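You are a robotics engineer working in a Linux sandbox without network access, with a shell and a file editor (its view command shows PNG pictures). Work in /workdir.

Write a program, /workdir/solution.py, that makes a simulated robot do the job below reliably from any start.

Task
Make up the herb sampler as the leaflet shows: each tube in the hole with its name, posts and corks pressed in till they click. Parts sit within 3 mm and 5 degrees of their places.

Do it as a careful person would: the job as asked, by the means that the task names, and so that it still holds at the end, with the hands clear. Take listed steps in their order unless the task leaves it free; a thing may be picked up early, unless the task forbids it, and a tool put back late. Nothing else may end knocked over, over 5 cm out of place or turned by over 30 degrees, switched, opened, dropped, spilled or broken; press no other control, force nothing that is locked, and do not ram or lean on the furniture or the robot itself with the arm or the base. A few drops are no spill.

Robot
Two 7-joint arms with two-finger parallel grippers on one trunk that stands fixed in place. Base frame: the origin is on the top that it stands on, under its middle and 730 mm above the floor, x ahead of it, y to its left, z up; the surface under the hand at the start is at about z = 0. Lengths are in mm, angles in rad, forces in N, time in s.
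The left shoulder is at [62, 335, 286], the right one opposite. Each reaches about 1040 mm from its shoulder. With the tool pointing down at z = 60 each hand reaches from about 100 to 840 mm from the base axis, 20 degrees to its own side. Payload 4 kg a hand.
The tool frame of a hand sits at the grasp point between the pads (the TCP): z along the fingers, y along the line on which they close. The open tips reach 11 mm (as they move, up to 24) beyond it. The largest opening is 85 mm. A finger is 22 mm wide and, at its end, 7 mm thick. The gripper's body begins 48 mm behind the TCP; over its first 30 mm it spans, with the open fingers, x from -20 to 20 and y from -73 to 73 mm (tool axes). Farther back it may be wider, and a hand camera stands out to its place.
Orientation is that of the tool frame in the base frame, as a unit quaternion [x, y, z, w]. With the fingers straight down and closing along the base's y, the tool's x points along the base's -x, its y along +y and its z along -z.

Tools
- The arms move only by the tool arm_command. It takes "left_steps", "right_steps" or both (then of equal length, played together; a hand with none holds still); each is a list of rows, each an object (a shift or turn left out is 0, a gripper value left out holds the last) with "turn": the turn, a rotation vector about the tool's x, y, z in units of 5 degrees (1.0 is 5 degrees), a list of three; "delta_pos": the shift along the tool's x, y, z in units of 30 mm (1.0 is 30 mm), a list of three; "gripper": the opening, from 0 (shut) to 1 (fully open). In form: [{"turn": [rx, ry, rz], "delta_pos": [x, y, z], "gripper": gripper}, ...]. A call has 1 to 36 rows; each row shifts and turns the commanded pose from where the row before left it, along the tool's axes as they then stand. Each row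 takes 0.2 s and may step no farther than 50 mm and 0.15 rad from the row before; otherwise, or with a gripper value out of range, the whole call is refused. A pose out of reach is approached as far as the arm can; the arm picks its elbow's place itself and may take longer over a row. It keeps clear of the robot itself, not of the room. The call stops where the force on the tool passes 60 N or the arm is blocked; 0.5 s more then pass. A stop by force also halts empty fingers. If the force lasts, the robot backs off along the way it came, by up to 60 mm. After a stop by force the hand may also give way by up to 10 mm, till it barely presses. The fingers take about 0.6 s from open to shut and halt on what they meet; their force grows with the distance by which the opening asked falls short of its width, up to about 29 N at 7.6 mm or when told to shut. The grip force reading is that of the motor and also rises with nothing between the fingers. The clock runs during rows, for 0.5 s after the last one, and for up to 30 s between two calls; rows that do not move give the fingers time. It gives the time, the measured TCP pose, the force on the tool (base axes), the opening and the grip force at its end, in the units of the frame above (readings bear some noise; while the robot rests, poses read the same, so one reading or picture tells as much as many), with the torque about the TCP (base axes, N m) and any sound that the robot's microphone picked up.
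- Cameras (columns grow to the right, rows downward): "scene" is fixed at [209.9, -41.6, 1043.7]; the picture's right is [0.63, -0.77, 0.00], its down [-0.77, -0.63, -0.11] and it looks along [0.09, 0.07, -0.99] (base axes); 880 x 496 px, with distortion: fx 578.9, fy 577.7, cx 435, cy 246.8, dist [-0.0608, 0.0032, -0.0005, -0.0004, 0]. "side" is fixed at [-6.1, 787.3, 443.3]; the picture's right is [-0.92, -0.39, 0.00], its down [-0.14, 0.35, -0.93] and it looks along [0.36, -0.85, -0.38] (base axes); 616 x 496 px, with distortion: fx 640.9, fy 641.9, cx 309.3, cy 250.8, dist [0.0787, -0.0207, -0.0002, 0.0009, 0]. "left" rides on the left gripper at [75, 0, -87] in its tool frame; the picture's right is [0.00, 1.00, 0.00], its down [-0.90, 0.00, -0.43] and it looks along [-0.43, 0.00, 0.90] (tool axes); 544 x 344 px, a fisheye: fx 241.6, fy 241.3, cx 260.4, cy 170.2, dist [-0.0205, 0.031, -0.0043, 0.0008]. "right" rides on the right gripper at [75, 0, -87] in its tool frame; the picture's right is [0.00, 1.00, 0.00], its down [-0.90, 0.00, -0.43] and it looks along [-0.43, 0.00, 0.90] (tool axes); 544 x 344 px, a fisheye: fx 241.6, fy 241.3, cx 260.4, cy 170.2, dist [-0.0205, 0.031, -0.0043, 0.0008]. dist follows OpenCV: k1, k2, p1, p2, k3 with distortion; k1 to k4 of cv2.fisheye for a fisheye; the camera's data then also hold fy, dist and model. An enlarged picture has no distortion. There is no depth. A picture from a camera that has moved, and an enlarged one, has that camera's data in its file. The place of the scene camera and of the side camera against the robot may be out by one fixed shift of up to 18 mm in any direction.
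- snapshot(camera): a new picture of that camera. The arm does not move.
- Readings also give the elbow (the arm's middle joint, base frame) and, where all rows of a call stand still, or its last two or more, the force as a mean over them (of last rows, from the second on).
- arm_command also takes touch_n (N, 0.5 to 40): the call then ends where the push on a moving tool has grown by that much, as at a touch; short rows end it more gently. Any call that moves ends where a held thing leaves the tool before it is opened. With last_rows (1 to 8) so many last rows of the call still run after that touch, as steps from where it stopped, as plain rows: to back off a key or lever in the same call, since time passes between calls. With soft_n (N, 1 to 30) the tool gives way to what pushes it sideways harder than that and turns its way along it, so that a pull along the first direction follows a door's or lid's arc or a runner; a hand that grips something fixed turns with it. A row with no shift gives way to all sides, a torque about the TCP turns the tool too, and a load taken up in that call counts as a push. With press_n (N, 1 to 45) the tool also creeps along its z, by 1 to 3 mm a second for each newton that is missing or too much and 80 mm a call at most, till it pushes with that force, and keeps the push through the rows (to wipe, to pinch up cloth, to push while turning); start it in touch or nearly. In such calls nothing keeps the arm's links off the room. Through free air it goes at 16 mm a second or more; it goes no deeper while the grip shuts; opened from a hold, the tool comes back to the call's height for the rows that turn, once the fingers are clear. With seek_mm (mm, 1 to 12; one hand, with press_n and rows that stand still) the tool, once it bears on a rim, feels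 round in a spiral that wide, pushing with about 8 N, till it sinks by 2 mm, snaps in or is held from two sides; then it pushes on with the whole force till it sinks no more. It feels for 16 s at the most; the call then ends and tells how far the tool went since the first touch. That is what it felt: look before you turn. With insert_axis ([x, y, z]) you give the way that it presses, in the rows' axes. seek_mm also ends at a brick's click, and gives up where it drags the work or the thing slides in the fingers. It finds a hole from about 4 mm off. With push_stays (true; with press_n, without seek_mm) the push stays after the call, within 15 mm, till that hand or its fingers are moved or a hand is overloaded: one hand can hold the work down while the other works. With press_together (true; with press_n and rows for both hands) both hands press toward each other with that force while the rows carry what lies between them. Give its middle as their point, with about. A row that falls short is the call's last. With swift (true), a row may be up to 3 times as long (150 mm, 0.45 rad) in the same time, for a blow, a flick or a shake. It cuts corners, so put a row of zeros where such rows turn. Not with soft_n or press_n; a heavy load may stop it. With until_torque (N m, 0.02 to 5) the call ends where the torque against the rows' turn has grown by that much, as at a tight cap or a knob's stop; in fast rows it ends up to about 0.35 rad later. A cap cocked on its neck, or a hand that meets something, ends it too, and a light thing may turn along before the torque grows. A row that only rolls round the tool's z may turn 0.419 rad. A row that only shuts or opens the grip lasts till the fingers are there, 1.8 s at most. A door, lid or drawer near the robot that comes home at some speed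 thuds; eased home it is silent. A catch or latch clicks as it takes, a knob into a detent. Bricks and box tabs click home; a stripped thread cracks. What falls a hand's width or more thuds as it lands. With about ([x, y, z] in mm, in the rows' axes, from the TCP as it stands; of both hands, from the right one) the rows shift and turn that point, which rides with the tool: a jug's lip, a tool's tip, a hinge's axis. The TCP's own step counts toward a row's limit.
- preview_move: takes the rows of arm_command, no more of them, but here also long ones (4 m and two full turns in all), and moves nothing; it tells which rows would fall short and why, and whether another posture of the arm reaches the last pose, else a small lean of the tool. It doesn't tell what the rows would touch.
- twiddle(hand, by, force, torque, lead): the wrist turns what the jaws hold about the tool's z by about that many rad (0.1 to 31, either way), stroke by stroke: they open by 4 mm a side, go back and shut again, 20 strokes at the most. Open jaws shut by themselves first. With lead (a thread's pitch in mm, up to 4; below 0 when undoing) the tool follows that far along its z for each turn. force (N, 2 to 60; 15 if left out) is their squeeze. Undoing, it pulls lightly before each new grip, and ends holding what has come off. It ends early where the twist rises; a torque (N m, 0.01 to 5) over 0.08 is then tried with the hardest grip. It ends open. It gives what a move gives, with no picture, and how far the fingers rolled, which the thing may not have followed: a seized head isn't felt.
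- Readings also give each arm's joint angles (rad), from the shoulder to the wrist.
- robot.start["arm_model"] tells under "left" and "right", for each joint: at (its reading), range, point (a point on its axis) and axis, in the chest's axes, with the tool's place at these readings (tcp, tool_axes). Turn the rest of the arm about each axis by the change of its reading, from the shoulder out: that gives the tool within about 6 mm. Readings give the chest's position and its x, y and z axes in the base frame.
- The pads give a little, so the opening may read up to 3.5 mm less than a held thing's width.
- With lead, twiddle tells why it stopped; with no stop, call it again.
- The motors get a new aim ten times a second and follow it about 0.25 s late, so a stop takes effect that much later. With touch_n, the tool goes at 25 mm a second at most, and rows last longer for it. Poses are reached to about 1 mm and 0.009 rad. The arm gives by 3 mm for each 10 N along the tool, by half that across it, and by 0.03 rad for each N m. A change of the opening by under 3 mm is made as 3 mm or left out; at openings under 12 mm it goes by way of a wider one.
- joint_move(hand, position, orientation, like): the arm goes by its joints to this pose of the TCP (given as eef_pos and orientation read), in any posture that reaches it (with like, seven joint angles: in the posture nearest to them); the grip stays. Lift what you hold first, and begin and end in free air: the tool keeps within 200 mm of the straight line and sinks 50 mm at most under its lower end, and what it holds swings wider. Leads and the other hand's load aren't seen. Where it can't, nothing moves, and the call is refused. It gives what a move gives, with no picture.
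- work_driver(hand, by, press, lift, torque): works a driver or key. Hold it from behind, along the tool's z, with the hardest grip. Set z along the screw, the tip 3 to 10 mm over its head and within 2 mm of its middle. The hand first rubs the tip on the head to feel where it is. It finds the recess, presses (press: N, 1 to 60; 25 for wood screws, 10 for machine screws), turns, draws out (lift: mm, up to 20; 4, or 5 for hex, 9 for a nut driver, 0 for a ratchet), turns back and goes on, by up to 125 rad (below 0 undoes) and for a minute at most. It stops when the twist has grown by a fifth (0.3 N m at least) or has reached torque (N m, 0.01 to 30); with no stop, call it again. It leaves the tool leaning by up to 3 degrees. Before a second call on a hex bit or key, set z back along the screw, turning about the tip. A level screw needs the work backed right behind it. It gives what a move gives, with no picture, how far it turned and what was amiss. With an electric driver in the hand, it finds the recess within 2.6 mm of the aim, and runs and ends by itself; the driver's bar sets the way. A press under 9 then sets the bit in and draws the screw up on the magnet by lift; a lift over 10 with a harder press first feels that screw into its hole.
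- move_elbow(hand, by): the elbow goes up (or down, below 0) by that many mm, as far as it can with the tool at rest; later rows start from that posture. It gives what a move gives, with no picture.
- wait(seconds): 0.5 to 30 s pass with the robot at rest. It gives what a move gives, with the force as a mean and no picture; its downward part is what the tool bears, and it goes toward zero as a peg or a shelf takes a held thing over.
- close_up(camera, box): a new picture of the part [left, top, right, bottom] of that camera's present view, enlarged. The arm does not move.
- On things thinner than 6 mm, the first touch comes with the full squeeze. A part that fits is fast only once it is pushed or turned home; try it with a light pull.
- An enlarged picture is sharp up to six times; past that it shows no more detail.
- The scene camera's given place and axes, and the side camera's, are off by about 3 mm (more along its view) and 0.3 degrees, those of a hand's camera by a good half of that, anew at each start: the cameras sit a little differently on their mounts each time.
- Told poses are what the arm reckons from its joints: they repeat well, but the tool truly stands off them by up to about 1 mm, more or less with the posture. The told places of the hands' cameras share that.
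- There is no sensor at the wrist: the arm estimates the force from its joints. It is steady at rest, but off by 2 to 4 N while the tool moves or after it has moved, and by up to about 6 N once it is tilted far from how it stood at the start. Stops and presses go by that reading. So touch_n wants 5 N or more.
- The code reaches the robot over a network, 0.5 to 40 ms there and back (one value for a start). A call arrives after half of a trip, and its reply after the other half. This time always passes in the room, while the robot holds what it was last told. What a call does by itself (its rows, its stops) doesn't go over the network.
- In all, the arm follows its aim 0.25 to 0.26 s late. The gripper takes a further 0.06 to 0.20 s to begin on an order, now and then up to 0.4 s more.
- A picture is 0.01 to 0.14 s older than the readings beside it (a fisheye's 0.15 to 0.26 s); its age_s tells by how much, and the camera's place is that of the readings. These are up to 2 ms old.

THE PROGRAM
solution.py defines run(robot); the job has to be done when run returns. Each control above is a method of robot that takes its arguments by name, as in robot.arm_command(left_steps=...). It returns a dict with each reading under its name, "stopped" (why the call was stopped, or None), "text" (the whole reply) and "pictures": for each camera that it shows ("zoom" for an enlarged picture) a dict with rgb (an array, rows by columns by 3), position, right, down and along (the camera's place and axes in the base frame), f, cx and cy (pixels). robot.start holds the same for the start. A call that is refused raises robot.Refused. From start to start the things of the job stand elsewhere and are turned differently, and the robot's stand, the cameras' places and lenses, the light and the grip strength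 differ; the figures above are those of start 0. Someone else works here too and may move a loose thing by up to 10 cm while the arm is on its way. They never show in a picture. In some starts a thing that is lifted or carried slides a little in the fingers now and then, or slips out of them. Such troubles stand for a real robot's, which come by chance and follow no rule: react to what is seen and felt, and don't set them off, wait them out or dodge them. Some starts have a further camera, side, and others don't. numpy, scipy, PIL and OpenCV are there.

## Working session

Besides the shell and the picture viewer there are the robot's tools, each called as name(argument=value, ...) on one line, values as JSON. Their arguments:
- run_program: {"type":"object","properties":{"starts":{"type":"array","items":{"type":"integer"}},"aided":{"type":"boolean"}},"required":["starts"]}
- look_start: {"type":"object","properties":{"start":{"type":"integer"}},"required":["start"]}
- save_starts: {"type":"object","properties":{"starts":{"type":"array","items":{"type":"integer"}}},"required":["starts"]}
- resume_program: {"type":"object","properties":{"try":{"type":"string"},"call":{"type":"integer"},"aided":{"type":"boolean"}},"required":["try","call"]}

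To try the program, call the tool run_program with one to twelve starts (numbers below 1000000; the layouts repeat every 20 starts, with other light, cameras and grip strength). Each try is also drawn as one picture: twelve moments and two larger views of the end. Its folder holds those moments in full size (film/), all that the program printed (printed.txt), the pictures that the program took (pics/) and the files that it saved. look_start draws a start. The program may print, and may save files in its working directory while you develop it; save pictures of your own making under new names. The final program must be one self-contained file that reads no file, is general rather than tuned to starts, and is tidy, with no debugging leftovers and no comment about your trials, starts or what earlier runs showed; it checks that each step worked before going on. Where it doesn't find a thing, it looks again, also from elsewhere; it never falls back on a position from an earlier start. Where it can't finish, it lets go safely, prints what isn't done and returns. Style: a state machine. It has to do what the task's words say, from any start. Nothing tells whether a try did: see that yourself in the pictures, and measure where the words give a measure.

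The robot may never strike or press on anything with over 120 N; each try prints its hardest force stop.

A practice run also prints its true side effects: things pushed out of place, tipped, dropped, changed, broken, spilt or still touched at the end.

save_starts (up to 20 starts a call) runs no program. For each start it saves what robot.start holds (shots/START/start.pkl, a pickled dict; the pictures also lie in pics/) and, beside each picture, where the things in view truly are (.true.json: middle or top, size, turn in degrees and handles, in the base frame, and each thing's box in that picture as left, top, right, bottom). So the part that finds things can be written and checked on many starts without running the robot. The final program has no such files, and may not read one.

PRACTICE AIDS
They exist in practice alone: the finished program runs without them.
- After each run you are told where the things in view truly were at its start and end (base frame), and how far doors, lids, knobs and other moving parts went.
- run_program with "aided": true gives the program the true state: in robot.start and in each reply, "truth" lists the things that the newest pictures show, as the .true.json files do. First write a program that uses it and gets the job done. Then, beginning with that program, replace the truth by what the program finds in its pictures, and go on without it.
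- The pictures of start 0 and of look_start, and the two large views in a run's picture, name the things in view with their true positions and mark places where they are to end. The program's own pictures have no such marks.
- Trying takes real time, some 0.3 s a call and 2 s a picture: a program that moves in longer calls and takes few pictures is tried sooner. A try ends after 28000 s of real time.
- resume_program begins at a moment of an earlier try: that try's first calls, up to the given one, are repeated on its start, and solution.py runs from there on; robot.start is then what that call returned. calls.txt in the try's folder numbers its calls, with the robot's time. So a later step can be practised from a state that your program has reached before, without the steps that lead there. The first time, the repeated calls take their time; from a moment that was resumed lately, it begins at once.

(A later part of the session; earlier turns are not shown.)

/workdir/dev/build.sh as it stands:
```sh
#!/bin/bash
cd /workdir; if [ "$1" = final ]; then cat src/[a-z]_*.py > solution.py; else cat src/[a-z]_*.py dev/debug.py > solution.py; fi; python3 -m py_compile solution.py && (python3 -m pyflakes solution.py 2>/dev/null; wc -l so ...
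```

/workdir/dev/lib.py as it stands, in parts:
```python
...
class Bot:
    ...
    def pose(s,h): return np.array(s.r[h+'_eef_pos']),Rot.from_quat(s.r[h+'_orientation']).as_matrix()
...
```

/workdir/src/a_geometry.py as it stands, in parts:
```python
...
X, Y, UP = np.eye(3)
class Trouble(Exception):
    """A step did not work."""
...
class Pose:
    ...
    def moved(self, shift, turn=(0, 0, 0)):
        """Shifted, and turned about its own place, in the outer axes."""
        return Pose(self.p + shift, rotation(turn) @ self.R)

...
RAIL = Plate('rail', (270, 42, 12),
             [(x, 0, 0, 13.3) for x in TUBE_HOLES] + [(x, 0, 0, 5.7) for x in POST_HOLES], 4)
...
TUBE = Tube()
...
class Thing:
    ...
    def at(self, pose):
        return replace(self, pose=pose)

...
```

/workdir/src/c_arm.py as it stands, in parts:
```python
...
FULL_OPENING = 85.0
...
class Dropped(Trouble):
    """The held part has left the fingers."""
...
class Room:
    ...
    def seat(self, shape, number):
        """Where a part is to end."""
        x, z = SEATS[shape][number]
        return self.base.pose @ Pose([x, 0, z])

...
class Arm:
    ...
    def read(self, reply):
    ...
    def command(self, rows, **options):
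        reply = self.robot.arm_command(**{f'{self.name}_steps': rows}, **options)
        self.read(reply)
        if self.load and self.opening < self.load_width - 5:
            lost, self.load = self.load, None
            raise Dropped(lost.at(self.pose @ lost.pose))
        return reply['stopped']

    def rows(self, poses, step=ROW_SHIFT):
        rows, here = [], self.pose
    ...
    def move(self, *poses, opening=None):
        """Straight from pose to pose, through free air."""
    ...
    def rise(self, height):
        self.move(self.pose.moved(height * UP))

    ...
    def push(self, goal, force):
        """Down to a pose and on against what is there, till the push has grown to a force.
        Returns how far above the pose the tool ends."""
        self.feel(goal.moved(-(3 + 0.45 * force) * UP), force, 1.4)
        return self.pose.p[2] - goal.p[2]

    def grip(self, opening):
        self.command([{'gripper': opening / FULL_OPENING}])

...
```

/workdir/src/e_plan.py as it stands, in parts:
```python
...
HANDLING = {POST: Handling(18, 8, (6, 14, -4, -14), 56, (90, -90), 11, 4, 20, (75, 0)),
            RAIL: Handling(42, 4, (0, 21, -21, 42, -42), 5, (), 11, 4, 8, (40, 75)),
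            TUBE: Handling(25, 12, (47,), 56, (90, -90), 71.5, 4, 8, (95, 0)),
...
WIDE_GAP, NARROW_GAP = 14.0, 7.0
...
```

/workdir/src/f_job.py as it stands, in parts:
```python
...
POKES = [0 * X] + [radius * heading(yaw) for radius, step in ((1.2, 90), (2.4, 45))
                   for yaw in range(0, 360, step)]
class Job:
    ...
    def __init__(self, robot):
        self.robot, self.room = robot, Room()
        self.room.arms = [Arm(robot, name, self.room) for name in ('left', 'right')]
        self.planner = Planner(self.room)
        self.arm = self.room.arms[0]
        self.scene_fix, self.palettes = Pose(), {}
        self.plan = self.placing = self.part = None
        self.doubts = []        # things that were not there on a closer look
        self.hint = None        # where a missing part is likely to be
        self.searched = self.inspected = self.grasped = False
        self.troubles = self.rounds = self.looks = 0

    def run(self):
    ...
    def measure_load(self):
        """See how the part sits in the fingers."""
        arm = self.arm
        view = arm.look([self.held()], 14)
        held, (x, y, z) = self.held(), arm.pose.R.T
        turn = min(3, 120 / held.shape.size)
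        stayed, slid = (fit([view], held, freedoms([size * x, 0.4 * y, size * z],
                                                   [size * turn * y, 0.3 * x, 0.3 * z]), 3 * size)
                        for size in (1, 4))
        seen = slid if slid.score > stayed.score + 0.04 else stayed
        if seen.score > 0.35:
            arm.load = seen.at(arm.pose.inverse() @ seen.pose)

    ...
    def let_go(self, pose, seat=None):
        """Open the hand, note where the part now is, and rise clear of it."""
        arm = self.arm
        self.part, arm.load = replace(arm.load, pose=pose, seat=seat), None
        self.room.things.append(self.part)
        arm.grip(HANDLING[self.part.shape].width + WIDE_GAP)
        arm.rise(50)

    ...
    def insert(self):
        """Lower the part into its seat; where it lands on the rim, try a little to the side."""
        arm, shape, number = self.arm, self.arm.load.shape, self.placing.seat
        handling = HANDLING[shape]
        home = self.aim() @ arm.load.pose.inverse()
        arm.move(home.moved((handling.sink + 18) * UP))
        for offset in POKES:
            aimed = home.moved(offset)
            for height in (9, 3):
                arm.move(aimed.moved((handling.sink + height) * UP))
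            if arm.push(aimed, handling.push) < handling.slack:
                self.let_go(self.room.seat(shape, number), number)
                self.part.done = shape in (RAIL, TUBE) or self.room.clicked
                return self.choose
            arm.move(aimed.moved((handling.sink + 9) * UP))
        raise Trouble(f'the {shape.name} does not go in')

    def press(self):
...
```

View /workdir/runs/022_start41/film.png

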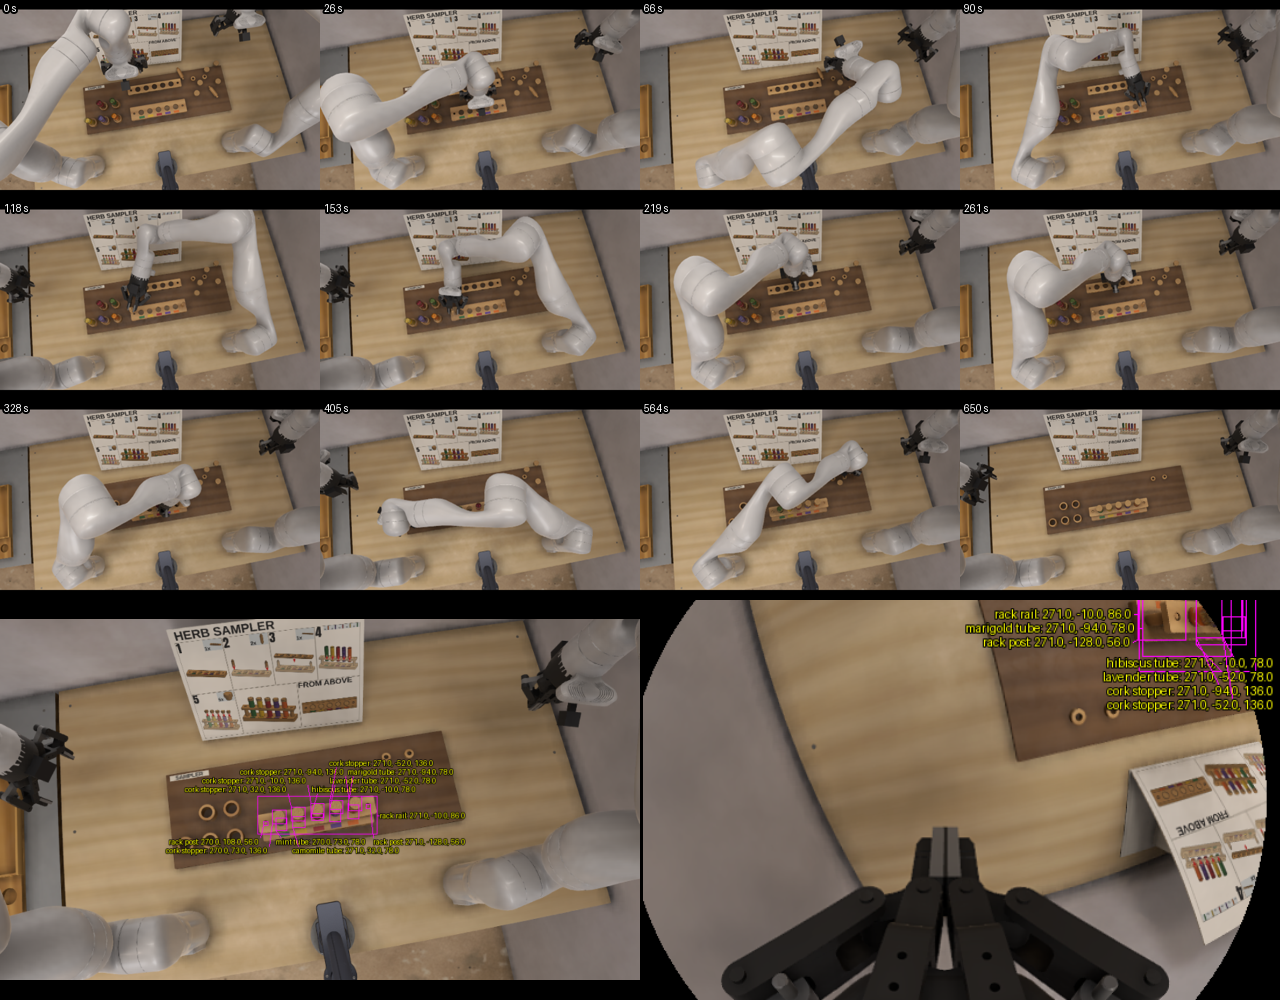

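```bash
cd /workdir; sed -n '48,400p' runs/022_start41/log.txt | grep -v '^       F' | cut -c1-150
```

```text
    rack [-0.3  -0.51  0.  ] 0.27 deg sc 0.80
    feel 20N from [ 0.26 -0.52 26.29] to [ 0.56 -0.32 11.99] TOUCH
116 t129 c16 CHOOSE
116 t129 c16 PRESS
    feel 24N from [-0.    0.35 22.01] to [ 0.1   0.45 14.91] TOUCH
122 t138 c16 CHOOSE
    plan 17.0 right [283.  100.9  68.7] (-30,38) open 32 post [270.4 108.2  56. ] tilt 180.0 az -90 sc 0.62 herb None
122 t138 c17 APPROACH
    seen post [271.  108.6  55.8] tilt 180.0 az -90 sc 0.61 moved [ 0.6  0.5 -0.2] 
    plan 16.8 right [285.1 104.9  68.5] (-15,38) open 32 post [271.  108.6  55.8] tilt 180.0 az -90 sc 0.62 herb None
127 t145 c18 GRASP
       move_elbow
    feel 10N from [18.88 -4.96 25.21] to [-0.72 -0.16 -0.69] 
134 t155 c18 CARRY
    placing 2.1 seat None [ 277.7 -300.5   33. ] (-240,-52)
    load w18.1 [ 0.24  0.42 -0.39] [ 0.2 -0.   0.2] sc 0.82 
140 t165 c19 SET_DOWN
    feel 7N from [-0.53  0.21 12.08] to [-0.03  0.01  2.08] TOUCH
144 t171 c19 CHOOSE
    plan 2.9 left [ 263.  -275.1   36.9] (-240,45) open 32 post [ 271.8 -290.2   19. ] tilt 90.0 az 120 sc 0.82 herb None
144 t171 c19 APPROACH
       move_elbow
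       joint_move
    seen post [ 272.6 -289.3   18.2] tilt 90.0 az 120 sc 0.76 moved [ 0.8  0.9 -0.8] 
    plan 2.9 left [ 263.9 -274.1   36.1] (-240,45) open 32 post [ 272.6 -289.3   18.2] tilt 90.0 az 120 sc 0.82 herb None
153 t187 c19 GRASP
       move_elbow
    feel 10N from [-10.87  19.94  22.89] to [ 0.03 -0.16 -0.51] 
160 t195 c19 CARRY
    placing 1.8 seat 0 [261.7  93.1  73.3] (60,-45)
       joint_move
    load w17.8 [1.52 0.29 1.99] [ 0.2 -0.7 -0.2] sc 0.64 
165 t206 c20 INSERT
    rack [-1.22 -0.25  0.  ] 0.14 deg sc 0.88
       heard: snap
    feel 20N from [-0.25 -0.05 25.38] to [ 0.15 -0.15 11.88] TOUCH
173 t215 c20 CHOOSE
    plan 0.3 left [392.4 -10.5  34.3] (90,0) open 56 rail [392.4 -10.5  16. ] tilt 0.0 az -90 sc 0.92 herb None
173 t215 c20 APPROACH
    seen rail [390.1  -9.7  15.9] tilt 0.0 az -90 sc 0.95 moved [-2.3  0.8 -0.1] 
    plan 0.1 left [390.1  -9.7  34.1] (90,0) open 56 rail [390.1  -9.7  15.9] tilt 0.0 az -90 sc 0.92 herb None
178 t220 c20 GRASP
    feel 10N from [-0.02 -0.26 31.27] to [ 0.78 -0.36  0.37] 
184 t227 c20 CARRY
    placing 0.0 seat 0 [269.5 -10.5 104.6] (-270,0)
      STOP stopped in row 2 (left hand): the held thing left the tool; the commanded pose is now the measured one
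carry: a rail slipped out of the fingers
186 t228 c20 RECOVER
      STOP stopped in row 2 (left hand): the held thing left the tool; the commanded pose is now the measured one
recover: the left arm stopped: stopped in row 2 (left hand): the held thing left the tool; the commanded pose is now the measured one
187 t229 c20 RECOVER
188 t230 c20 SURVEY
    rail [391.9 -10.8  16. ] tilt 0.0 az -90 sc 0.92 
    tube [264.3 310.4  67.5] tilt 0.0 az 0 sc 0.64 [ 71.   0.  52. 141.  19.]
    tube [333.4 189.9  67.5] tilt 0.0 az 0 sc 0.63 [  9.  61. 113. 157.  81.]
    tube [333.8 250.   67.5] tilt 0.0 az 0 sc 0.60 [122.  51.   1.  90.  31.]
    tube [263.9 250.4  67.5] tilt 0.0 az 0 sc 0.55 [157. 133.  81.   9. 113.]
    tube [267.2 194.2  67.5] tilt 0.0 az 0 sc 0.53 [ 87.  16.  36. 125.   4.]
    cork [ 362.4 -328.5   23. ] tilt 0.0 az 0 sc 0.78 
    cork [ 370.9 -237.4   23. ] tilt 0.0 az 0 sc 0.75 
    cork [ 321.1 -210.1   23. ] tilt 0.0 az 0 sc 0.74 
    cork [ 433.7 -286.8   23. ] tilt 0.0 az 0 sc 0.71 
    cork [ 461.6 -345.9   13. ] tilt 0.0 az 0 sc 0.60 
206 t234 c34 CALIBRATE
    fix [ 4.51  3.64 -6.31] [array([ 0.8 ,  1.23, -1.44]), array([ 2.36,  0.35, -0.12])] base [272.4 -10.2  21. ] tilt 0.0 az -90 sc 0.94 board [332.1
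206 t234 c34 CHOOSE
    plan 0.3 left [391.9 -10.8  34.3] (90,0) open 56 rail [391.9 -10.8  16. ] tilt 0.0 az -90 sc 0.92 herb None
206 t234 c34 APPROACH
    seen rail [389.6 -10.1  16.2] tilt 0.0 az -90 sc 0.95 moved [-2.2  0.8  0.2] 
    plan 0.1 left [389.6 -10.1  34.5] (-270,0) open 56 rail [389.6 -10.1  16.2] tilt 0.0 az -90 sc 0.92 herb None
211 t255 c34 GRASP
    feel 10N from [ 0.17 -0.93 32.3 ] to [-0.63  0.17 -0.  ] 
217 t261 c34 CARRY
    placing 0.0 seat 0 [272.4 -10.  104.3] (90,0)
    load w42.2 [ 0.02 -0.03  0.38] [ 0.  -0.1  0.1] sc 0.72 
222 t264 c34 INSERT
    rack [-2.    0.02  0.  ] 0.26 deg sc 0.88
    feel 8N from [ 0.21 -0.71 20.76] to [-0.29 -0.81  6.76] TOUCH
230 t273 c34 CHOOSE
    plan 0.2 left [334.2 186.9 126. ] (-255,-15) open 39 tube [333.4 189.9  67.5] tilt 0.0 az 0 sc 0.63 herb 0
230 t273 c35 APPROACH
    seen tube [330.3 189.6  67.5] tilt 0.0 az 0 sc 0.60 moved [-3.1 -0.3 -0. ] [ 10.  59. 111. 160.  79.]
    plan 0.2 left [331.1 186.6 126. ] (-255,-15) open 39 tube [330.3 189.6  67.5] tilt 0.0 az 0 sc 0.63 herb 0
235 t278 c36 GRASP
    feel 10N from [ 2.48 -8.02 30.69] to [-0.62  0.18 -0.61] 
241 t284 c36 CARRY
    placing 0.1 seat 0 [270.1  70.8 135.9] (-270,-15)
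    load w24.8 [-0.54 -0.01  0.36] [ 0.  -0.4 -0. ] sc 0.51 
246 t288 c36 INSERT
    rack [-0.11 -0.41  0.  ] 0.00 deg sc 0.81
    feel 8N from [-0.14  0.54 80.99] to [-0.34 -0.26  5.89] TOUCH
254 t301 c36 CHOOSE
    plan 0.3 left [335.9 247.8 126. ] (-225,-15) open 39 tube [333.8 250.   67.5] tilt 0.0 az 0 sc 0.60 herb 2
254 t301 c37 APPROACH
    seen tube [330.5 249.7  67.5] tilt 0.0 az 0 sc 0.62 moved [-3.2 -0.3  0. ] [120.  51.   1.  90.  32.]
    plan 0.3 left [332.7 247.5 126.1] (-225,-15) open 39 tube [330.5 249.7  67.5] tilt 0.0 az 0 sc 0.60 herb 2
258 t305 c37 GRASP
    feel 10N from [ 5.99 -4.51 31.24] to [ 0.39 -0.51 -0.16] 
264 t311 c37 CARRY
    placing 0.1 seat 2 [270.3 -14.1 136.4] (-270,-15)
    load w24.8 [-0.56  0.01  0.3 ] [-0.1 -0.5  0. ] sc 0.52 
270 t317 c37 INSERT
    rack [0.22 0.3  0.  ] 0.01 deg sc 0.86
    feel 8N from [-0.01  0.52 81.56] to [-0.21  0.02  6.16] TOUCH
278 t330 c37 CHOOSE
    plan 0.4 left [269.3 192.  126. ] (-225,-15) open 39 tube [267.2 194.2  67.5] tilt 0.0 az 0 sc 0.53 herb 4
278 t330 c38 APPROACH
    seen tube [261.  189.6  67.8] tilt 0.0 az 0 sc 0.68 moved [-6.2 -4.6  0.3] [ 84.  15.  37. 126.   5.]
    plan 0.4 left [263.2 187.4 126.3] (-225,-15) open 39 tube [261.  189.6  67.8] tilt 0.0 az 0 sc 0.53 herb 4
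282 t334 c38 GRASP
    feel 10N from [ 6.32 -5.5  31.21] to [-0.88 -0.1  -0.39] 
288 t339 c38 CARRY
    placing 0.2 seat 4 [271.4 -96.6 136.1] (-255,-15)
    load w24.8 [-0.8  -0.13  0.79] [ 0.1 -0.9 -0. ] sc 0.59 
294 t345 c38 INSERT
    rack [ 0.29 -0.02  0.  ] 0.02 deg sc 0.75
    feel 8N from [ 0.31 -0.14 81.77] to [-0.19 -1.34  5.97] TOUCH
302 t359 c38 CHOOSE
    plan 0.4 right [263.9 250.4 126.4] (-90,0) open 39 tube [263.9 250.4  67.5] tilt 0.0 az 0 sc 0.55 herb 3
302 t359 c39 APPROACH
    seen tube [261.5 250.3  68.1] tilt 0.0 az 0 sc 0.59 moved [-2.3 -0.1  0.6] [160. 131.  78.   9. 112.]
    plan 0.3 right [261.5 250.3 127. ] (-105,0) open 39 tube [261.5 250.3  68.1] tilt 0.0 az 0 sc 0.55 herb 3
310 t372 c40 GRASP
    feel 10N from [ 0.8   0.41 32.85] to [-0.6  -0.09 -0.45] 
316 t380 c40 CARRY
    placing 0.2 seat 3 [270.8 -52.4 136.5] (-120,0)
    load w24.8 [-0.42  0.14 -1.8 ] [-0.2 -0.6 -0. ] sc 0.53 
322 t385 c40 INSERT
    rack [ 1.2  -0.61  0.  ] 0.17 deg sc 0.78
    feel 8N from [ 0.23 -0.3  80.93] to [0.03 0.4  6.13] TOUCH
330 t398 c40 CHOOSE
    plan 0.5 right [263.5 307.4 126. ] (-105,15) open 39 tube [264.3 310.4  67.5] tilt 0.0 az 0 sc 0.64 herb 1
330 t398 c40 APPROACH
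    seen tube [261.6 310.5  69. ] tilt 0.0 az 0 sc 0.61 moved [-2.7  0.1  1.5] [ 71.   3.  51. 138.  17.]
    plan 0.5 right [260.  307.8 127.5] (-120,15) open 39 tube [261.6 310.5  69. ] tilt 0.0 az 0 sc 0.64 herb 1
335 t402 c41 GRASP
    feel 10N from [-4.24 -6.8  31.37] to [-0.44  0.2  -0.03] 
341 t409 c41 CARRY
    placing 0.3 seat 1 [270.9  34.2 136.5] (-255,15)
       joint_move
    load w24.4 [ 0.34  0.3  -0.12] [-0.2  1.2 -0. ] sc 0.59 
346 t420 c42 INSERT
    rack [-0.22  0.33  0.  ] 0.06 deg sc 0.84
    feel 8N from [ 0.15 -0.11 80.67] to [-0.45  1.49  7.47] TOUCH
354 t432 c42 CHOOSE
    plan 0.5 right [ 463.9 -341.9   35.4] (60,15) open 42 cork [ 461.6 -345.9   13. ] tilt 0.0 az 0 sc 0.60 herb None
354 t432 c43 APPROACH
    seen cork [ 461.3 -346.    13.3] tilt 0.0 az 0 sc 0.74 moved [-0.4 -0.2  0.3] 
    plan 0.4 right [ 461.3 -346.    36.3] (15,0) open 42 cork [ 461.3 -346.    13.3] tilt 0.0 az 0 sc 0.60 herb None
359 t440 c45 APPROACH
    seen cork [ 461.2 -346.    13.5] tilt 0.0 az 0 sc 0.68 moved [-0.   0.   0.3] 
    plan 0.4 right [ 461.2 -346.    36.5] (15,0) open 42 cork [ 461.2 -346.    13.5] tilt 0.0 az 0 sc 0.60 herb None
363 t444 c46 GRASP
    feel 10N from [-0.43 -0.31 31.55] to [-0.13  0.19  0.65] 
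369 t451 c46 CARRY
    placing 0.2 seat 3 [272.  -52.6 160.2] (-270,0)
    load w27.8 [-1.44  0.19  1.17] [ 0.1 -2.8  0. ] sc 0.58 
374 t456 c46 INSERT
    rack [-0.19  0.12  0.  ] 0.11 deg sc 0.82
    mouth [-0.04 -0.22  0.28] sc 0.70
    feel 8N from [ 0.61 -0.02 22.34] to [0.81 0.78 6.44] TOUCH
384 t466 c47 CHOOSE
384 t466 c47 PRESS
       heard: snap
    feel 26N from [-0.7  -0.38 22.31] to [ 0.5   0.62 13.81] TOUCH
390 t474 c47 CHOOSE
    plan 0.5 right [ 366.9 -327.3   45.4] (15,15) open 42 cork [ 362.4 -328.5   23. ] tilt 0.0 az 0 sc 0.78 herb None
390 t474 c48 APPROACH
    seen cork [ 361.9 -328.7   22.9] tilt 0.0 az 0 sc 0.82 moved [-0.5 -0.2 -0.1] 
    plan 0.4 right [ 366.4 -327.5   45.3] (15,15) open 42 cork [ 361.9 -328.7   22.9] tilt 0.0 az 0 sc 0.78 herb None
395 t479 c49 GRASP
    feel 10N from [ 7.34  2.45 31.11] to [ 0.24  0.25 -0.99] 
401 t486 c49 CARRY
    placing 0.4 seat 4 [270.5 -89.7 157.9] (-255,15)
    load w27.8 [-0.22  0.4   0.58] [ 0.  -0.4  0. ] sc 0.63 
406 t492 c49 INSERT
    rack [-0.47 -0.29  0.  ] 0.32 deg sc 0.85
    mouth [ 0.36 -0.39  0.12] sc 0.65
    feel 8N from [ 0.25  0.39 22.27] to [0.25 0.29 7.07] TOUCH
416 t501 c49 CHOOSE
416 t501 c49 PRESS
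       heard: snap
    feel 26N from [-0.62  0.5  22.21] to [ 0.48  2.   13.71] TOUCH
422 t508 c49 CHOOSE
    plan 0.5 left [ 321.1 -210.1   46. ] (-255,0) open 42 cork [ 321.1 -210.1   23. ] tilt 0.0 az 0 sc 0.74 herb None
422 t508 c50 APPROACH
    seen cork [ 319.9 -209.9   22.9] tilt 0.0 az 0 sc 0.80 moved [-1.2  0.2 -0.1] 
    plan 0.3 left [ 319.9 -209.9   45.9] (-255,0) open 42 cork [ 319.9 -209.9   22.9] tilt 0.0 az 0 sc 0.74 herb None
430 t522 c51 GRASP
    feel 10N from [-0.04  0.45 31.5 ] to [ 0.16 -0.05  0.  ] 
436 t529 c51 CARRY
    placing 0.3 seat 2 [271.1 -10.7 159.5] (-240,0)
    load w27.8 [-0.95 -0.06  0.89] [ 0.1 -1.9  0. ] sc 0.53 
441 t534 c51 INSERT
    rack [0.19 1.15 0.  ] 0.54 deg sc 0.82
    mouth [-0.07 -0.78  0.09] sc 0.67
    feel 8N from [ 0.4  -0.4  22.17] to [ 0.4  -0.2   6.57] TOUCH
451 t545 c52 CHOOSE
451 t545 c52 PRESS
       heard: snap
    feel 26N from [ 0.58 -0.44 22.61] to [ 1.28 -2.04 12.71] 
458 t553 c52 CHOOSE
    plan 0.7 left [ 430.5 -283.5   45.4] (-225,15) open 42 cork [ 433.7 -286.8   23. ] tilt 0.0 az 0 sc 0.71 herb None
458 t553 c52 APPROACH
    seen cork [ 432.8 -285.9   22.7] tilt 0.0 az 0 sc 0.85 moved [-0.9  0.9 -0.3] 
    plan 0.5 left [ 429.5 -282.6   45.1] (-225,15) open 42 cork [ 432.8 -285.9   22.7] tilt 0.0 az 0 sc 0.71 herb None
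463 t559 c53 GRASP
    feel 10N from [-6.42  6.92 29.85] to [ 0.48 -0.88  0.95] 
469 t566 c53 CARRY
    placing 0.4 seat 0 [269.6  71.3 159.9] (-120,15)
    load w28.1 [ 0.45  0.47 -0.52] [ 0.1 -0.2  0. ] sc 0.62 
474 t572 c54 INSERT
    rack [-0.75 -0.53  0.  ] 0.24 deg sc 0.70
    mouth [-0.03 -0.29  0.13] sc 0.62
    feel 8N from [-0.12 -0.79 22.03] to [ 0.38 -0.39  7.13] TOUCH
484 t582 c54 CHOOSE
484 t582 c54 PRESS
       heard: snap
    feel 26N from [ 0.29  0.29 22.01] to [ 0.39 -0.21 13.11] TOUCH
490 t591 c54 CHOOSE
    plan 0.8 left [ 366.3 -237.4   45.4] (-180,15) open 42 cork [ 370.9 -237.4   23. ] tilt 0.0 az 0 sc 0.75 herb None
490 t591 c54 APPROACH
    seen cork [ 370.1 -237.2   22.8] tilt 0.0 az 0 sc 0.84 moved [-0.7  0.2 -0.2] 
    plan 0.5 left [ 370.1 -237.2   45.9] (-180,0) open 42 cork [ 370.1 -237.2   22.8] tilt 0.0 az 0 sc 0.75 herb None
495 t597 c55 GRASP
    feel 10N from [ 0.26  0.01 32.15] to [ 0.26 -0.49 -0.35] 
501 t606 c55 CARRY
    placing 0.3 seat 1 [270.6  32.1 159.2] (-120,0)
    load w28.1 [-0.56  0.75  0.03] [ 0.3 -2.1  0. ] sc 0.59 
506 t610 c56 INSERT
    rack [ 0.59 -0.17  0.  ] 0.02 deg sc 0.79
    mouth [0.05 1.05 0.22] sc 0.69
    feel 8N from [ 0.62 -1.1  22.97] to [0.02 0.2  6.87] TOUCH
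516 t620 c56 CHOOSE
516 t620 c56 PRESS
       heard: snap
    feel 26N from [ 0.18 -0.14 22.31] to [ 2.08 -2.74 12.61] 
523 t628 c56 CHOOSE
523 t628 c56 INSPECT
    seat 0 post [270.  108.5  55.5] tilt 0.2 az -103 sc 0.46 [-0.8  0.2 -0.5]
    seat 1 post [ 270.7 -128.    55. ] tilt 0.8 az -137 sc 0.35 [-0.8 -0.4 -1. ]
    seat 0 rail [271.5  -9.6  85.9] tilt 0.1 az -90 sc 0.78 [ 0.3  0.  -0.1]
    seat 0 tube [271.1  73.5  78.1] tilt 1.1 az -31 sc 0.64 [ 0.2 -0.9  0.1]
    seat 1 tube [271.4  32.4  77.9] tilt 0.9 az -19 sc 0.67 [ 0.3 -0.  -0.1]
    seat 2 tube [271.7  -9.9  77.2] tilt 0.3 az -13 sc 0.61 [ 0.5 -0.3 -0.8]
    seat 3 tube [271.4 -51.1  77.6] tilt 0.8 az 10 sc 0.63 [ 0.1  0.5 -0.4]
    seat 4 tube [271.9 -93.8  77.6] tilt 0.9 az 23 sc 0.69 [ 0.4 -0.2 -0.4]
    seat 0 cork [270.9  73.4 136.1] tilt 1.2 az -24 sc 0.63 [-0.1 -0.9 -0.4]
    seat 1 cork [270.8  32.5 135.2] tilt 0.2 az -139 sc 0.64 [-0.2  0.1 -1.3]
    seat 2 cork [271.7 -10.1 135.9] tilt 1.4 az 3 sc 0.61 [ 0.5 -0.4 -0.6]
    seat 3 cork [271.5 -51.3 135.9] tilt 1.1 az 20 sc 0.58 [ 0.2  0.3 -0.6]
    seat 4 cork [271.9 -93.9 135.9] tilt 1.0 az 19 sc 0.60 [ 0.5 -0.3 -0.6]
554 t646 c57 CHOOSE
554 t646 c57 FINISH
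END calls 557 t 649.5
```

```bash
cd /workdir; python3 - <<'E'
p='/workdir/src/c_arm.py'; s=open(p).read()
s=s.replace("""        self.read(reply)
        if self.load and self.opening < self.load_width - 5:
            lost, self.load = self.load, None
            raise Dropped(lost.at(self.pose @ lost.pose))
        return reply['stopped']
""","""        self.read(reply)
        stopped = reply['stopped'] or ''
        if self.load and ('left the tool' in stopped or self.opening < self.load_width - 5):
            lost, self.load = self.load, None
            raise Dropped(lost.at(self.pose @ lost.pose))
        return stopped
""")
open(p,'w').write(s)

p='/workdir/src/e_plan.py'; s=open(p).read()
s=s.replace("(), 11, 4, 8, (40, 75))","(), 11, 2.8, 8, (40, 75))")
open(p,'w').write(s)

p='/workdir/src/f_job.py'; s=open(p).read()
s=s.replace("""        for offset in POKES:
            aimed = home.moved(offset)
            for height in (9, 3):
                arm.move(aimed.moved((handling.sink + height) * UP))
            if arm.push(aimed, handling.push) < handling.slack:
                self.let_go(self.room.seat(shape, number), number)
                self.part.done = shape in (RAIL, TUBE) or self.room.clicked
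                return self.choose
            arm.move(aimed.moved((handling.sink + 9) * UP))
        raise Trouble(f'the {shape.name} does not go in')
""","""        for offset in POKES[:1 + 4 * self.misses]:
            aimed = home.moved(offset)
            for height in (9, 3):
                arm.move(aimed.moved((handling.sink + height) * UP))
            short = arm.push(aimed, handling.push)
            if -4 < short < handling.slack:
                self.let_go(self.room.seat(shape, number), number)
                self.part.done = shape in (RAIL, TUBE) or self.room.clicked
                return self.choose
            arm.move(aimed.moved((handling.sink + 9) * UP))
            if short < 0:
                break
        self.misses += 1
        if self.misses > 3:
            raise Trouble(f'the {shape.name} does not go in')
        return self.carry
""")
s=s.replace("self.troubles = self.rounds = self.looks = 0","self.troubles = self.rounds = self.looks = self.misses = 0")
s=s.replace("        self.looks = 0\n","        self.looks = self.misses = 0\n")
s=s.replace("""        arm = self.arm
        if arm.pose.p[2] < 200:
            arm.rise(60)
""","""        arm = self.arm
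        if not arm.load:
            arm.grip(min(arm.opening + WIDE_GAP, FULL_OPENING))
        if arm.pose.p[2] < 200:
            arm.rise(60)
""")
open(p,'w').write(s)
E
dev/build.sh
```

```text
1783 solution.py
```

run_program(starts=[100,102,103,104,105,106])

```text
start 100: the program ran to its end; ended at 331 s after 360 calls; force stops 0; side effects: none; picture: runs/023_start100/film.png
truly, at the start (base frame, mm): rack rail middle [408.0, 72.0, 16.0], turned -101.0 degrees; mint tube middle [330.0, 240.0, 68.0], turned -120.0 degrees; camomile tube middle [260.0, 360.0, 68.0], turned -105.0 degrees; hibiscus tube middle [330.0, 300.0, 68.0], turned -90.0 degrees; lavender tube middle [260.0, 300.0, 68.0], turned -75.0 degrees; marigold tube middle [260.0, 240.0, 68.0], turned -60.0 degrees; rack post middle [371.0, -151.0, 19.0], turned -162.0 degrees; rack post middle [250.0, -142.0, 19.0], turned 113.0 degrees; cork stopper middle [404.0, -318.0, 23.0], turned -164.0 degrees; cork stopper middle [354.0, -204.0, 23.0], turned 152.0 degrees; cork stopper middle [374.0, -267.0, 23.0], turned -65.0 degrees; cork stopper middle [326.0, -136.0, 23.0], turned -109.0 degrees; cork stopper middle [519.0, -254.0, 14.0], turned 124.0 degrees; herb sampler leaflet middle [588.0, 105.0, 133.0], turned -96.0 degrees; sampler board middle [330.0, 40.0, 19.0], turned -90.0 degrees; rack base middle [270.0, 40.0, 21.0], turned -90.0 degrees
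truly, at the end (base frame, mm): rack rail middle [408.0, 72.0, 16.0], turned -101.0 degrees; mint tube middle [330.0, 240.0, 68.0], turned -120.0 degrees; camomile tube middle [260.0, 360.0, 68.0], turned -105.0 degrees; hibiscus tube middle [330.0, 300.0, 68.0], turned -90.0 degrees; lavender tube middle [260.0, 300.0, 68.0], turned -75.0 degrees; marigold tube middle [260.0, 240.0, 68.0], turned -60.0 degrees; rack post middle [270.0, -78.0, 56.0], turned -20.0 degrees; rack post middle [428.0, -424.0, 9.0], turned 60.0 degrees; cork stopper middle [404.0, -318.0, 23.0], turned -164.0 degrees; cork stopper middle [354.0, -204.0, 23.0], turned 152.0 degrees; cork stopper middle [374.0, -267.0, 23.0], turned -65.0 degrees; cork stopper middle [326.0, -136.0, 23.0], turned -109.0 degrees; cork stopper middle [519.0, -254.0, 14.0], turned 124.0 degrees
101 approach: the right arm stopped: stopped in row 33 (right hand): the arm was blocked (upper arm on something outside); the commanded pose is now the measured one
190 approach: the left arm finds no way to [ 385. -392.   75.]
224 approach: the left arm finds no way to [ 377. -393.   69.]
258 approach: the left arm finds no way to [ 377. -393.   69.]
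292 approach: the left arm finds no way to [ 377. -393.   69.]
326 approach: the left arm finds no way to [ 377. -393.   69.]
360 approach: the left arm finds no way to [ 377. -393.   69.]
360 Not done: 1 of 2 posts not in place.
360 Not done: 1 of 1 rails not in place.
360 Not done: 5 of 5 tubes not in place.
360 Not done: 5 of 5 corks not in place.
360 END calls 360 t 330.6

start 102: the program ran to its end; ended at 813 s after 676 calls; force stops 0; side effects: none; picture: runs/023_start102/film.png
truly, at the start (base frame, mm): rack rail middle [390.0, 40.0, 16.0], turned -90.0 degrees; mint tube middle [330.0, 240.0, 68.0], turned -120.0 degrees; camomile tube middle [260.0, 360.0, 68.0], turned -105.0 degrees; hibiscus tube middle [330.0, 300.0, 68.0], turned -90.0 degrees; lavender tube middle [260.0, 300.0, 68.0], turned -75.0 degrees; marigold tube middle [260.0, 240.0, 68.0], turned -60.0 degrees; rack post middle [448.0, 1.0, 19.0], turned -144.0 degrees; rack post middle [329.0, -256.0, 19.0], turned 90.0 degrees; cork stopper middle [379.0, -277.0, 23.0], turned 83.0 degrees; cork stopper middle [249.0, -148.0, 23.0], turned -149.0 degrees; cork stopper middle [506.0, -260.0, 13.0], turned 101.0 degrees; cork stopper middle [333.0, -24.0, 23.0], turned -85.0 degrees; cork stopper middle [348.0, -373.0, 13.0], turned -89.0 degrees; herb sampler leaflet middle [622.0, 66.0, 133.0], turned -88.0 degrees; sampler board middle [330.0, 40.0, 19.0], turned -90.0 degrees; rack base middle [270.0, 40.0, 21.0], turned -90.0 degrees
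truly, at the end (base frame, mm): rack rail middle [272.0, 41.0, 86.0], turned -90.0 degrees; mint tube middle [273.0, 124.0, 78.0], turned -120.0 degrees; camomile tube middle [272.0, 82.0, 78.0], turned -104.0 degrees; hibiscus tube middle [271.0, 40.0, 78.0], turned -136.0 degrees; lavender tube middle [272.0, -2.0, 78.0], turned -179.0 degrees; marigold tube middle [272.0, -44.0, 78.0], turned -90.0 degrees; rack post middle [271.0, -78.0, 56.0], turned 25.0 degrees; rack post middle [272.0, 158.0, 56.0], turned -71.0 degrees; cork stopper middle [272.0, -44.0, 136.0], turned 158.0 degrees; cork stopper middle [272.0, -2.0, 136.0], turned -141.0 degrees; cork stopper middle [273.0, 124.0, 136.0], turned 43.0 degrees; cork stopper middle [272.0, 82.0, 136.0], turned -143.0 degrees; cork stopper middle [272.0, 40.0, 136.0], turned -76.0 degrees
676 END calls 676 t 813.2

start 103: the program ran to its end; ended at 685 s after 606 calls; force stops 0; side effects: none; picture: runs/023_start103/film.png
truly, at the start (base frame, mm): rack rail middle [434.0, 176.0, 16.0], turned -93.0 degrees; mint tube middle [330.0, 290.0, 68.0], turned -120.0 degrees; camomile tube middle [260.0, 410.0, 68.0], turned -105.0 degrees; hibiscus tube middle [330.0, 350.0, 68.0], turned -90.0 degrees; lavender tube middle [260.0, 350.0, 68.0], turned -75.0 degrees; marigold tube middle [260.0, 290.0, 68.0], turned -60.0 degrees; rack post middle [347.0, -64.0, 19.0], turned -127.0 degrees; rack post middle [396.0, -227.0, 19.0], turned -173.0 degrees; cork stopper middle [271.0, -76.0, 23.0], turned 17.0 degrees; cork stopper middle [322.0, -203.0, 23.0], turned -142.0 degrees; cork stopper middle [373.0, -136.0, 23.0], turned 45.0 degrees; cork stopper middle [468.0, 5.0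, 14.0], turned 88.0 degrees; cork stopper middle [439.0, -250.0, 23.0], turned 73.0 degrees; herb sampler leaflet middle [608.0, 164.0, 133.0], turned -84.0 degrees; sampler board middle [330.0, 90.0, 19.0], turned -90.0 degrees; rack base middle [270.0, 90.0, 21.0], turned -90.0 degrees
truly, at the end (base frame, mm): rack rail middle [271.0, 91.0, 86.0], turned -90.0 degrees; mint tube middle [271.0, 175.0, 78.0], turned -105.0 degrees; camomile tube middle [271.0, 132.0, 78.0], turned 165.0 degrees; hibiscus tube middle [272.0, 91.0, 78.0], turned -136.0 degrees; lavender tube middle [271.0, 49.0, 78.0], turned -75.0 degrees; marigold tube middle [270.0, 6.0, 78.0], turned -45.0 degrees; rack post middle [271.0, -27.0, 56.0], turned -32.0 degrees; rack post middle [271.0, 209.0, 56.0], turned -49.0 degrees; cork stopper middle [271.0, 49.0, 136.0], turned 46.0 degrees; cork stopper middle [270.0, 6.0, 136.0], turned -141.0 degrees; cork stopper middle [271.0, 132.0, 136.0], turned 89.0 degrees; cork stopper middle [468.0, 5.0, 14.0], turned 88.0 degrees; cork stopper middle [272.0, 91.0, 136.0], turned 111.0 degrees; herb sampler leaflet middle [608.0, 164.0, 133.0], turned -84.0 degrees
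264 approach: the right arm finds no way to [248. 338. 184.]
501 approach: the cork is not where it was
606 Not done: 1 of 5 corks not in place.
606 END calls 606 t 685.1

start 104: the program ran to its end; ended at 778 s after 672 calls; force stops 0; side effects: none; picture: runs/023_start104/film.png
truly, at the start (base frame, mm): rack rail middle [390.0, 40.0, 16.0], turned -90.0 degrees; mint tube middle [330.0, 240.0, 68.0], turned -120.0 degrees; camomile tube middle [260.0, 360.0, 68.0], turned -105.0 degrees; hibiscus tube middle [330.0, 300.0, 68.0], turned -90.0 degrees; lavender tube middle [260.0, 300.0, 68.0], turned -75.0 degrees; marigold tube middle [260.0, 240.0, 68.0], turned -60.0 degrees; rack post middle [338.0, -87.0, 19.0], turned -180.0 degrees; rack post middle [377.0, -265.0, 19.0], turned 148.0 degrees; cork stopper middle [282.0, -203.0, 23.0], turned -55.0 degrees; cork stopper middle [340.0, -309.0, 23.0], turned -159.0 degrees; cork stopper middle [396.0, -310.0, 23.0], turned 137.0 degrees; cork stopper middle [335.0, 81.0, 23.0], turned 36.0 degrees; cork stopper middle [377.0, -189.0, 23.0], turned 161.0 degrees; rack base middle [270.0, 40.0, 21.0], turned -90.0 degrees; sampler board middle [330.0, 40.0, 19.0], turned -90.0 degrees; herb sampler leaflet middle [609.0, 106.0, 133.0], turned -85.0 degrees
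truly, at the end (base frame, mm): rack rail middle [270.0, 40.0, 86.0], turned -90.0 degrees; mint tube middle [271.0, 123.0, 78.0], turned -120.0 degrees; camomile tube middle [270.0, 81.0, 78.0], turned -96.0 degrees; hibiscus tube middle [270.0, 39.0, 78.0], turned -74.0 degrees; lavender tube middle [270.0, -3.0, 78.0], turned -76.0 degrees; marigold tube middle [270.0, -45.0, 78.0], turned -75.0 degrees; rack post middle [269.0, -79.0, 56.0], turned 124.0 degrees; rack post middle [271.0, 157.0, 56.0], turned -66.0 degrees; cork stopper middle [270.0, -45.0, 136.0], turned -55.0 degrees; cork stopper middle [270.0, -3.0, 136.0], turned -85.0 degrees; cork stopper middle [270.0, 39.0, 136.0], turned 19.0 degrees; cork stopper middle [270.0, 81.0, 136.0], turned -5.0 degrees; cork stopper middle [271.0, 123.0, 136.0], turned -170.0 degrees
672 END calls 672 t 777.8

start 105: the program ran to its end; ended at 282 s after 392 calls; force stops 0; side effects: sampler post0 is still touched; picture: runs/023_start105/film.png
truly, at the start (base frame, mm): rack rail middle [402.0, 79.0, 16.0], turned -83.0 degrees; mint tube middle [330.0, 240.0, 68.0], turned -120.0 degrees; camomile tube middle [260.0, 360.0, 68.0], turned -105.0 degrees; hibiscus tube middle [330.0, 300.0, 68.0], turned -90.0 degrees; lavender tube middle [260.0, 300.0, 68.0], turned -75.0 degrees; marigold tube middle [260.0, 240.0, 68.0], turned -60.0 degrees; rack post middle [499.0, -194.0, 9.0], turned -50.0 degrees; rack post middle [391.0, -193.0, 19.0], turned 91.0 degrees; cork stopper middle [335.0, -343.0, 14.0], turned 160.0 degrees; cork stopper middle [255.0, -220.0, 23.0], turned -90.0 degrees; cork stopper middle [444.0, -210.0, 23.0], turned 65.0 degrees; cork stopper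 middle [333.0, -148.0, 23.0], turned -143.0 degrees; cork stopper middle [327.0, -261.0, 23.0], turned 46.0 degrees; herb sampler leaflet middle [625.0, 45.0, 133.0], turned -91.0 degrees; sampler board middle [330.0, 40.0, 19.0], turned -90.0 degrees; rack base middle [270.0, 40.0, 21.0], turned -90.0 degrees
truly, at the end (base frame, mm): rack rail middle [402.0, 79.0, 16.0], turned -83.0 degrees; mint tube middle [330.0, 240.0, 68.0], turned -120.0 degrees; camomile tube middle [260.0, 360.0, 68.0], turned -105.0 degrees; hibiscus tube middle [330.0, 300.0, 68.0], turned -90.0 degrees; lavender tube middle [260.0, 300.0, 68.0], turned -75.0 degrees; marigold tube middle [260.0, 240.0, 68.0], turned -60.0 degrees; rack post middle [381.0, 463.0, 281.0], turned -166.0 degrees; rack post middle [270.0, -78.0, 56.0], turned -11.0 degrees; cork stopper middle [335.0, -343.0, 14.0], turned 160.0 degrees; cork stopper middle [255.0, -220.0, 23.0], turned -90.0 degrees; cork stopper middle [444.0, -210.0, 23.0], turned 65.0 degrees; cork stopper middle [333.0, -148.0, 23.0], turned -143.0 degrees; cork stopper middle [327.0, -261.0, 23.0], turned 46.0 degrees
145 carry: the left arm finds no way to [ 250. -378.   67.]
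178 carry: the left arm finds no way to [ 250. -378.   67.]
210 carry: the left arm finds no way to [ 250. -378.   67.]
242 carry: the left arm finds no way to [ 250. -378.   67.]
274 carry: the left arm finds no way to [ 250. -378.   67.]
306 carry: the left arm finds no way to [ 250. -378.   67.]
338 carry: the left arm finds no way to [ 250. -378.   67.]
356 finish: the left arm finds no way to [ 500. -195.   74.]
374 finish: the left arm finds no way to [ 500. -195.   74.]
392 finish: the left arm finds no way to [ 500. -195.   74.]
392 Not done: 2 of 2 posts not in place.
392 Not done: 1 of 1 rails not in place.
392 Not done: 5 of 5 tubes not in place.
392 Not done: 5 of 5 corks not in place.
392 END calls 392 t 281.6

start 106: the program ran to its end; ended at 696 s after 738 calls; force stops 0; side effects: none; picture: runs/023_start106/film.png
truly, at the start (base frame, mm): rack rail middle [417.0, 187.0, 16.0], turned 80.0 degrees; mint tube middle [330.0, 240.0, 68.0], turned -120.0 degrees; camomile tube middle [260.0, 360.0, 68.0], turned -105.0 degrees; hibiscus tube middle [330.0, 300.0, 68.0], turned -90.0 degrees; lavender tube middle [260.0, 300.0, 68.0], turned -75.0 degrees; marigold tube middle [260.0, 240.0, 68.0], turned -60.0 degrees; rack post middle [393.0, -98.0, 19.0], turned -125.0 degrees; rack post middle [272.0, -126.0, 19.0], turned -133.0 degrees; cork stopper middle [408.0, -266.0, 23.0], turned -8.0 degrees; cork stopper middle [393.0, -331.0, 13.0], turned -160.0 degrees; cork stopper middle [286.0, -266.0, 23.0], turned 100.0 degrees; cork stopper middle [436.0, -22.0, 23.0], turned -130.0 degrees; cork stopper middle [280.0, -381.0, 13.0], turned -177.0 degrees; herb sampler leaflet middle [587.0, -30.0, 133.0], turned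 -90.0 degrees; rack base middle [270.0, 40.0, 21.0], turned -90.0 degrees; sampler board middle [330.0, 40.0, 19.0], turned -90.0 degrees
truly, at the end (base frame, mm): rack rail middle [269.0, 41.0, 86.0], turned 89.0 degrees; mint tube middle [270.0, 124.0, 78.0], turned -120.0 degrees; camomile tube middle [270.0, 82.0, 78.0], turned -106.0 degrees; hibiscus tube middle [269.0, 41.0, 78.0], turned -76.0 degrees; lavender tube middle [269.0, -1.0, 78.0], turned -76.0 degrees; marigold tube middle [268.0, -43.0, 78.0], turned -76.0 degrees; rack post middle [270.0, 159.0, 56.0], turned -50.0 degrees; rack post middle [267.0, -77.0, 56.0], turned -59.0 degrees; cork stopper middle [269.0, -1.0, 136.0], turned 22.0 degrees; cork stopper middle [268.0, -43.0, 136.0], turned -87.0 degrees; cork stopper middle [270.0, 82.0, 136.0], turned 114.0 degrees; cork stopper middle [269.0, 41.0, 136.0], turned -117.0 degrees; cork stopper middle [280.0, -381.0, 13.0], turned -177.0 degrees
534 approach: the left arm finds no way to [ 268. -361.   93.]
568 approach: the left arm finds no way to [ 268. -361.   93.]
602 approach: the left arm finds no way to [ 268. -361.   93.]
636 approach: the left arm finds no way to [ 268. -361.   93.]
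670 approach: the left arm finds no way to [ 268. -361.   93.]
704 approach: the left arm finds no way to [ 268. -361.   93.]
738 approach: the left arm finds no way to [ 268. -361.   93.]
738 Not done: 1 of 5 corks not in place.
738 END calls 738 t 696.1
```

```bash
cd /workdir; grep -v '^       F' runs/023_start100/log.txt | cut -c1-230 | sed -n '16,100p' | grep -vE '^    (tube|cork|rail) '; sed -n '95,103p' runs/023_start100/calls.txt | cut -c1-250
```

```text
22 t8 c15 CALIBRATE
       move_elbow
       move_elbow
    fix [  2.91   8.28 -13.21] [array([ 0.15,  2.88, -0.13]), array([ 0.38,  0.01, -2.45])] base [269.3  41.3  21. ] tilt 0.0 az -90 sc 0.95 board [330.2  41.7   5. ] tilt 0.0 az 90 sc 0.72
61 t65 c17 CHOOSE
    plan 5.9 left [ 265.9 -135.5   37.9] (18,38) open 32 post [ 250.7 -140.4   19. ] tilt 90.0 az -162 sc 0.72 herb None
61 t65 c17 APPROACH
    seen post [ 250.6 -142.1   18.3] tilt 90.0 az -162 sc 0.63 moved [-0.1 -1.7 -0.7] 
    plan 5.6 left [ 265.7 -137.1   37.1] (18,38) open 32 post [ 250.6 -142.1   18.3] tilt 90.0 az -162 sc 0.72 herb None
70 t86 c18 GRASP
    feel 10N from [19.86  6.12 25.26] to [-1.04  0.32 -0.14] 
76 t93 c18 CARRY
    placing 2.1 seat 0 [278.5 143.1  71.1] (-240,-52)
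    load w18.0 [ 2.26  0.19 -0.85] [ 0.  -0.1 -0. ] sc 0.66 
81 t100 c18 INSERT
    rack [ 1.42 -1.83  0.  ] 0.09 deg sc 0.91
    feel 20N from [-1.   -0.81 26.02] to [-0.1   0.29 11.82] TOUCH
89 t110 c18 CHOOSE
89 t110 c18 PRESS
       move_elbow
    feel 24N from [-0.87  0.42 20.91] to [ 0.03 -0.28 14.01] TOUCH
96 t121 c18 CHOOSE
    plan 8.9 right [ 374.5 -156.    36.9] (-69,45) open 25 post [ 371.9 -149.    19. ] tilt 90.0 az -69 sc 0.51 herb None
96 t121 c19 APPROACH
      STOP stopped in row 33 (right hand): the arm was blocked (upper arm on something outside); the commanded pose is now the measured one
       the right upper arm leant on something, up to 39 N
       hardest press of base, trunk or arm so far: 38 N
       stops so far: 1
approach: the right arm stopped: stopped in row 33 (right hand): the arm was blocked (upper arm on something outside); the commanded pose is now the measured one
101 t134 c19 RECOVER
       hardest press of base, trunk or arm so far: 38 N
       stops so far: 1
102 t136 c19 SURVEY
       move_elbow
       hardest press of base, trunk or arm so far: 38 N
       stops so far: 1
       hardest press of base, trunk or arm so far: 38 N
       stops so far: 1
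    post [ 370.1 -149.6   19. ] tilt 90.0 az -69 sc 0.54 
120 t142 c32 CALIBRATE
    fix [  2.91   8.28 -13.21] [array([ 0.15,  2.88, -0.13]), array([ 0.38,  0.01, -2.45])] base [270.4  42.   21. ] tilt 0.0 az -90 sc 0.95 board [330.2  41.7   5. ] tilt 0.0 az 90 sc 0.72
120 t142 c32 CHOOSE
    plan 8.0 right [ 372.2 -155.2   37.9] (-69,38) open 25 post [ 370.1 -149.6   19. ] tilt 90.0 az -69 sc 0.54 herb None
120 t142 c33 APPROACH
       hardest press of base, trunk or arm so far: 38 N
       stops so far: 1
       hardest press of base, trunk or arm so far: 38 N
       stops so far: 1
       hardest press of base, trunk or arm so far: 38 N
       stops so far: 1
    seen post [ 369.7 -150.7   18. ] tilt 90.0 az -69 sc 0.68 moved [-0.4 -1.1 -1. ] 
    plan 7.9 right [ 371.9 -156.3   36.8] (-69,38) open 25 post [ 369.7 -150.7   18. ] tilt 90.0 az -69 sc 0.54 herb None
125 t164 c34 GRASP
       hardest press of base, trunk or arm so far: 38 N
       stops so far: 1
       hardest press of base, trunk or arm so far: 38 N
       stops so far: 1
       hardest press of base, trunk or arm so far: 38 N
       stops so far: 1
    feel 10N from [  6.93 -18.9   25.29] to [-0.77  0.4   0.09] 
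       hardest press of base, trunk or arm so far: 38 N
       stops so far: 1
       hardest press of base, trunk or arm so far: 38 N
       stops so far: 1
131 t170 c34 CARRY
    placing 2.8 seat 1 [287.  -85.4  61.3] (-210,-52)
       hardest press of base, trunk or arm so far: 38 N
       stops so far: 1
       hardest press of base, trunk or arm so far: 38 N
       stops so far: 1
       hardest press of base, trunk or arm so far: 38 N
       stops so far: 1
    load w17.6 [ 0.44  0.58 -0.69] [ 0.3  0.3 -0.4] sc 0.67 
136 t178 c34 INSERT
95 120.5 s arm_command
96 121.4 s arm_command
97 122.6 s preview_move
98 124.1 s arm_command
99 126.6 s arm_command
100 126.6 s preview_move
101 134.5 s arm_command
102 135.7 s arm_command
103 138.7 s move_elbow
```

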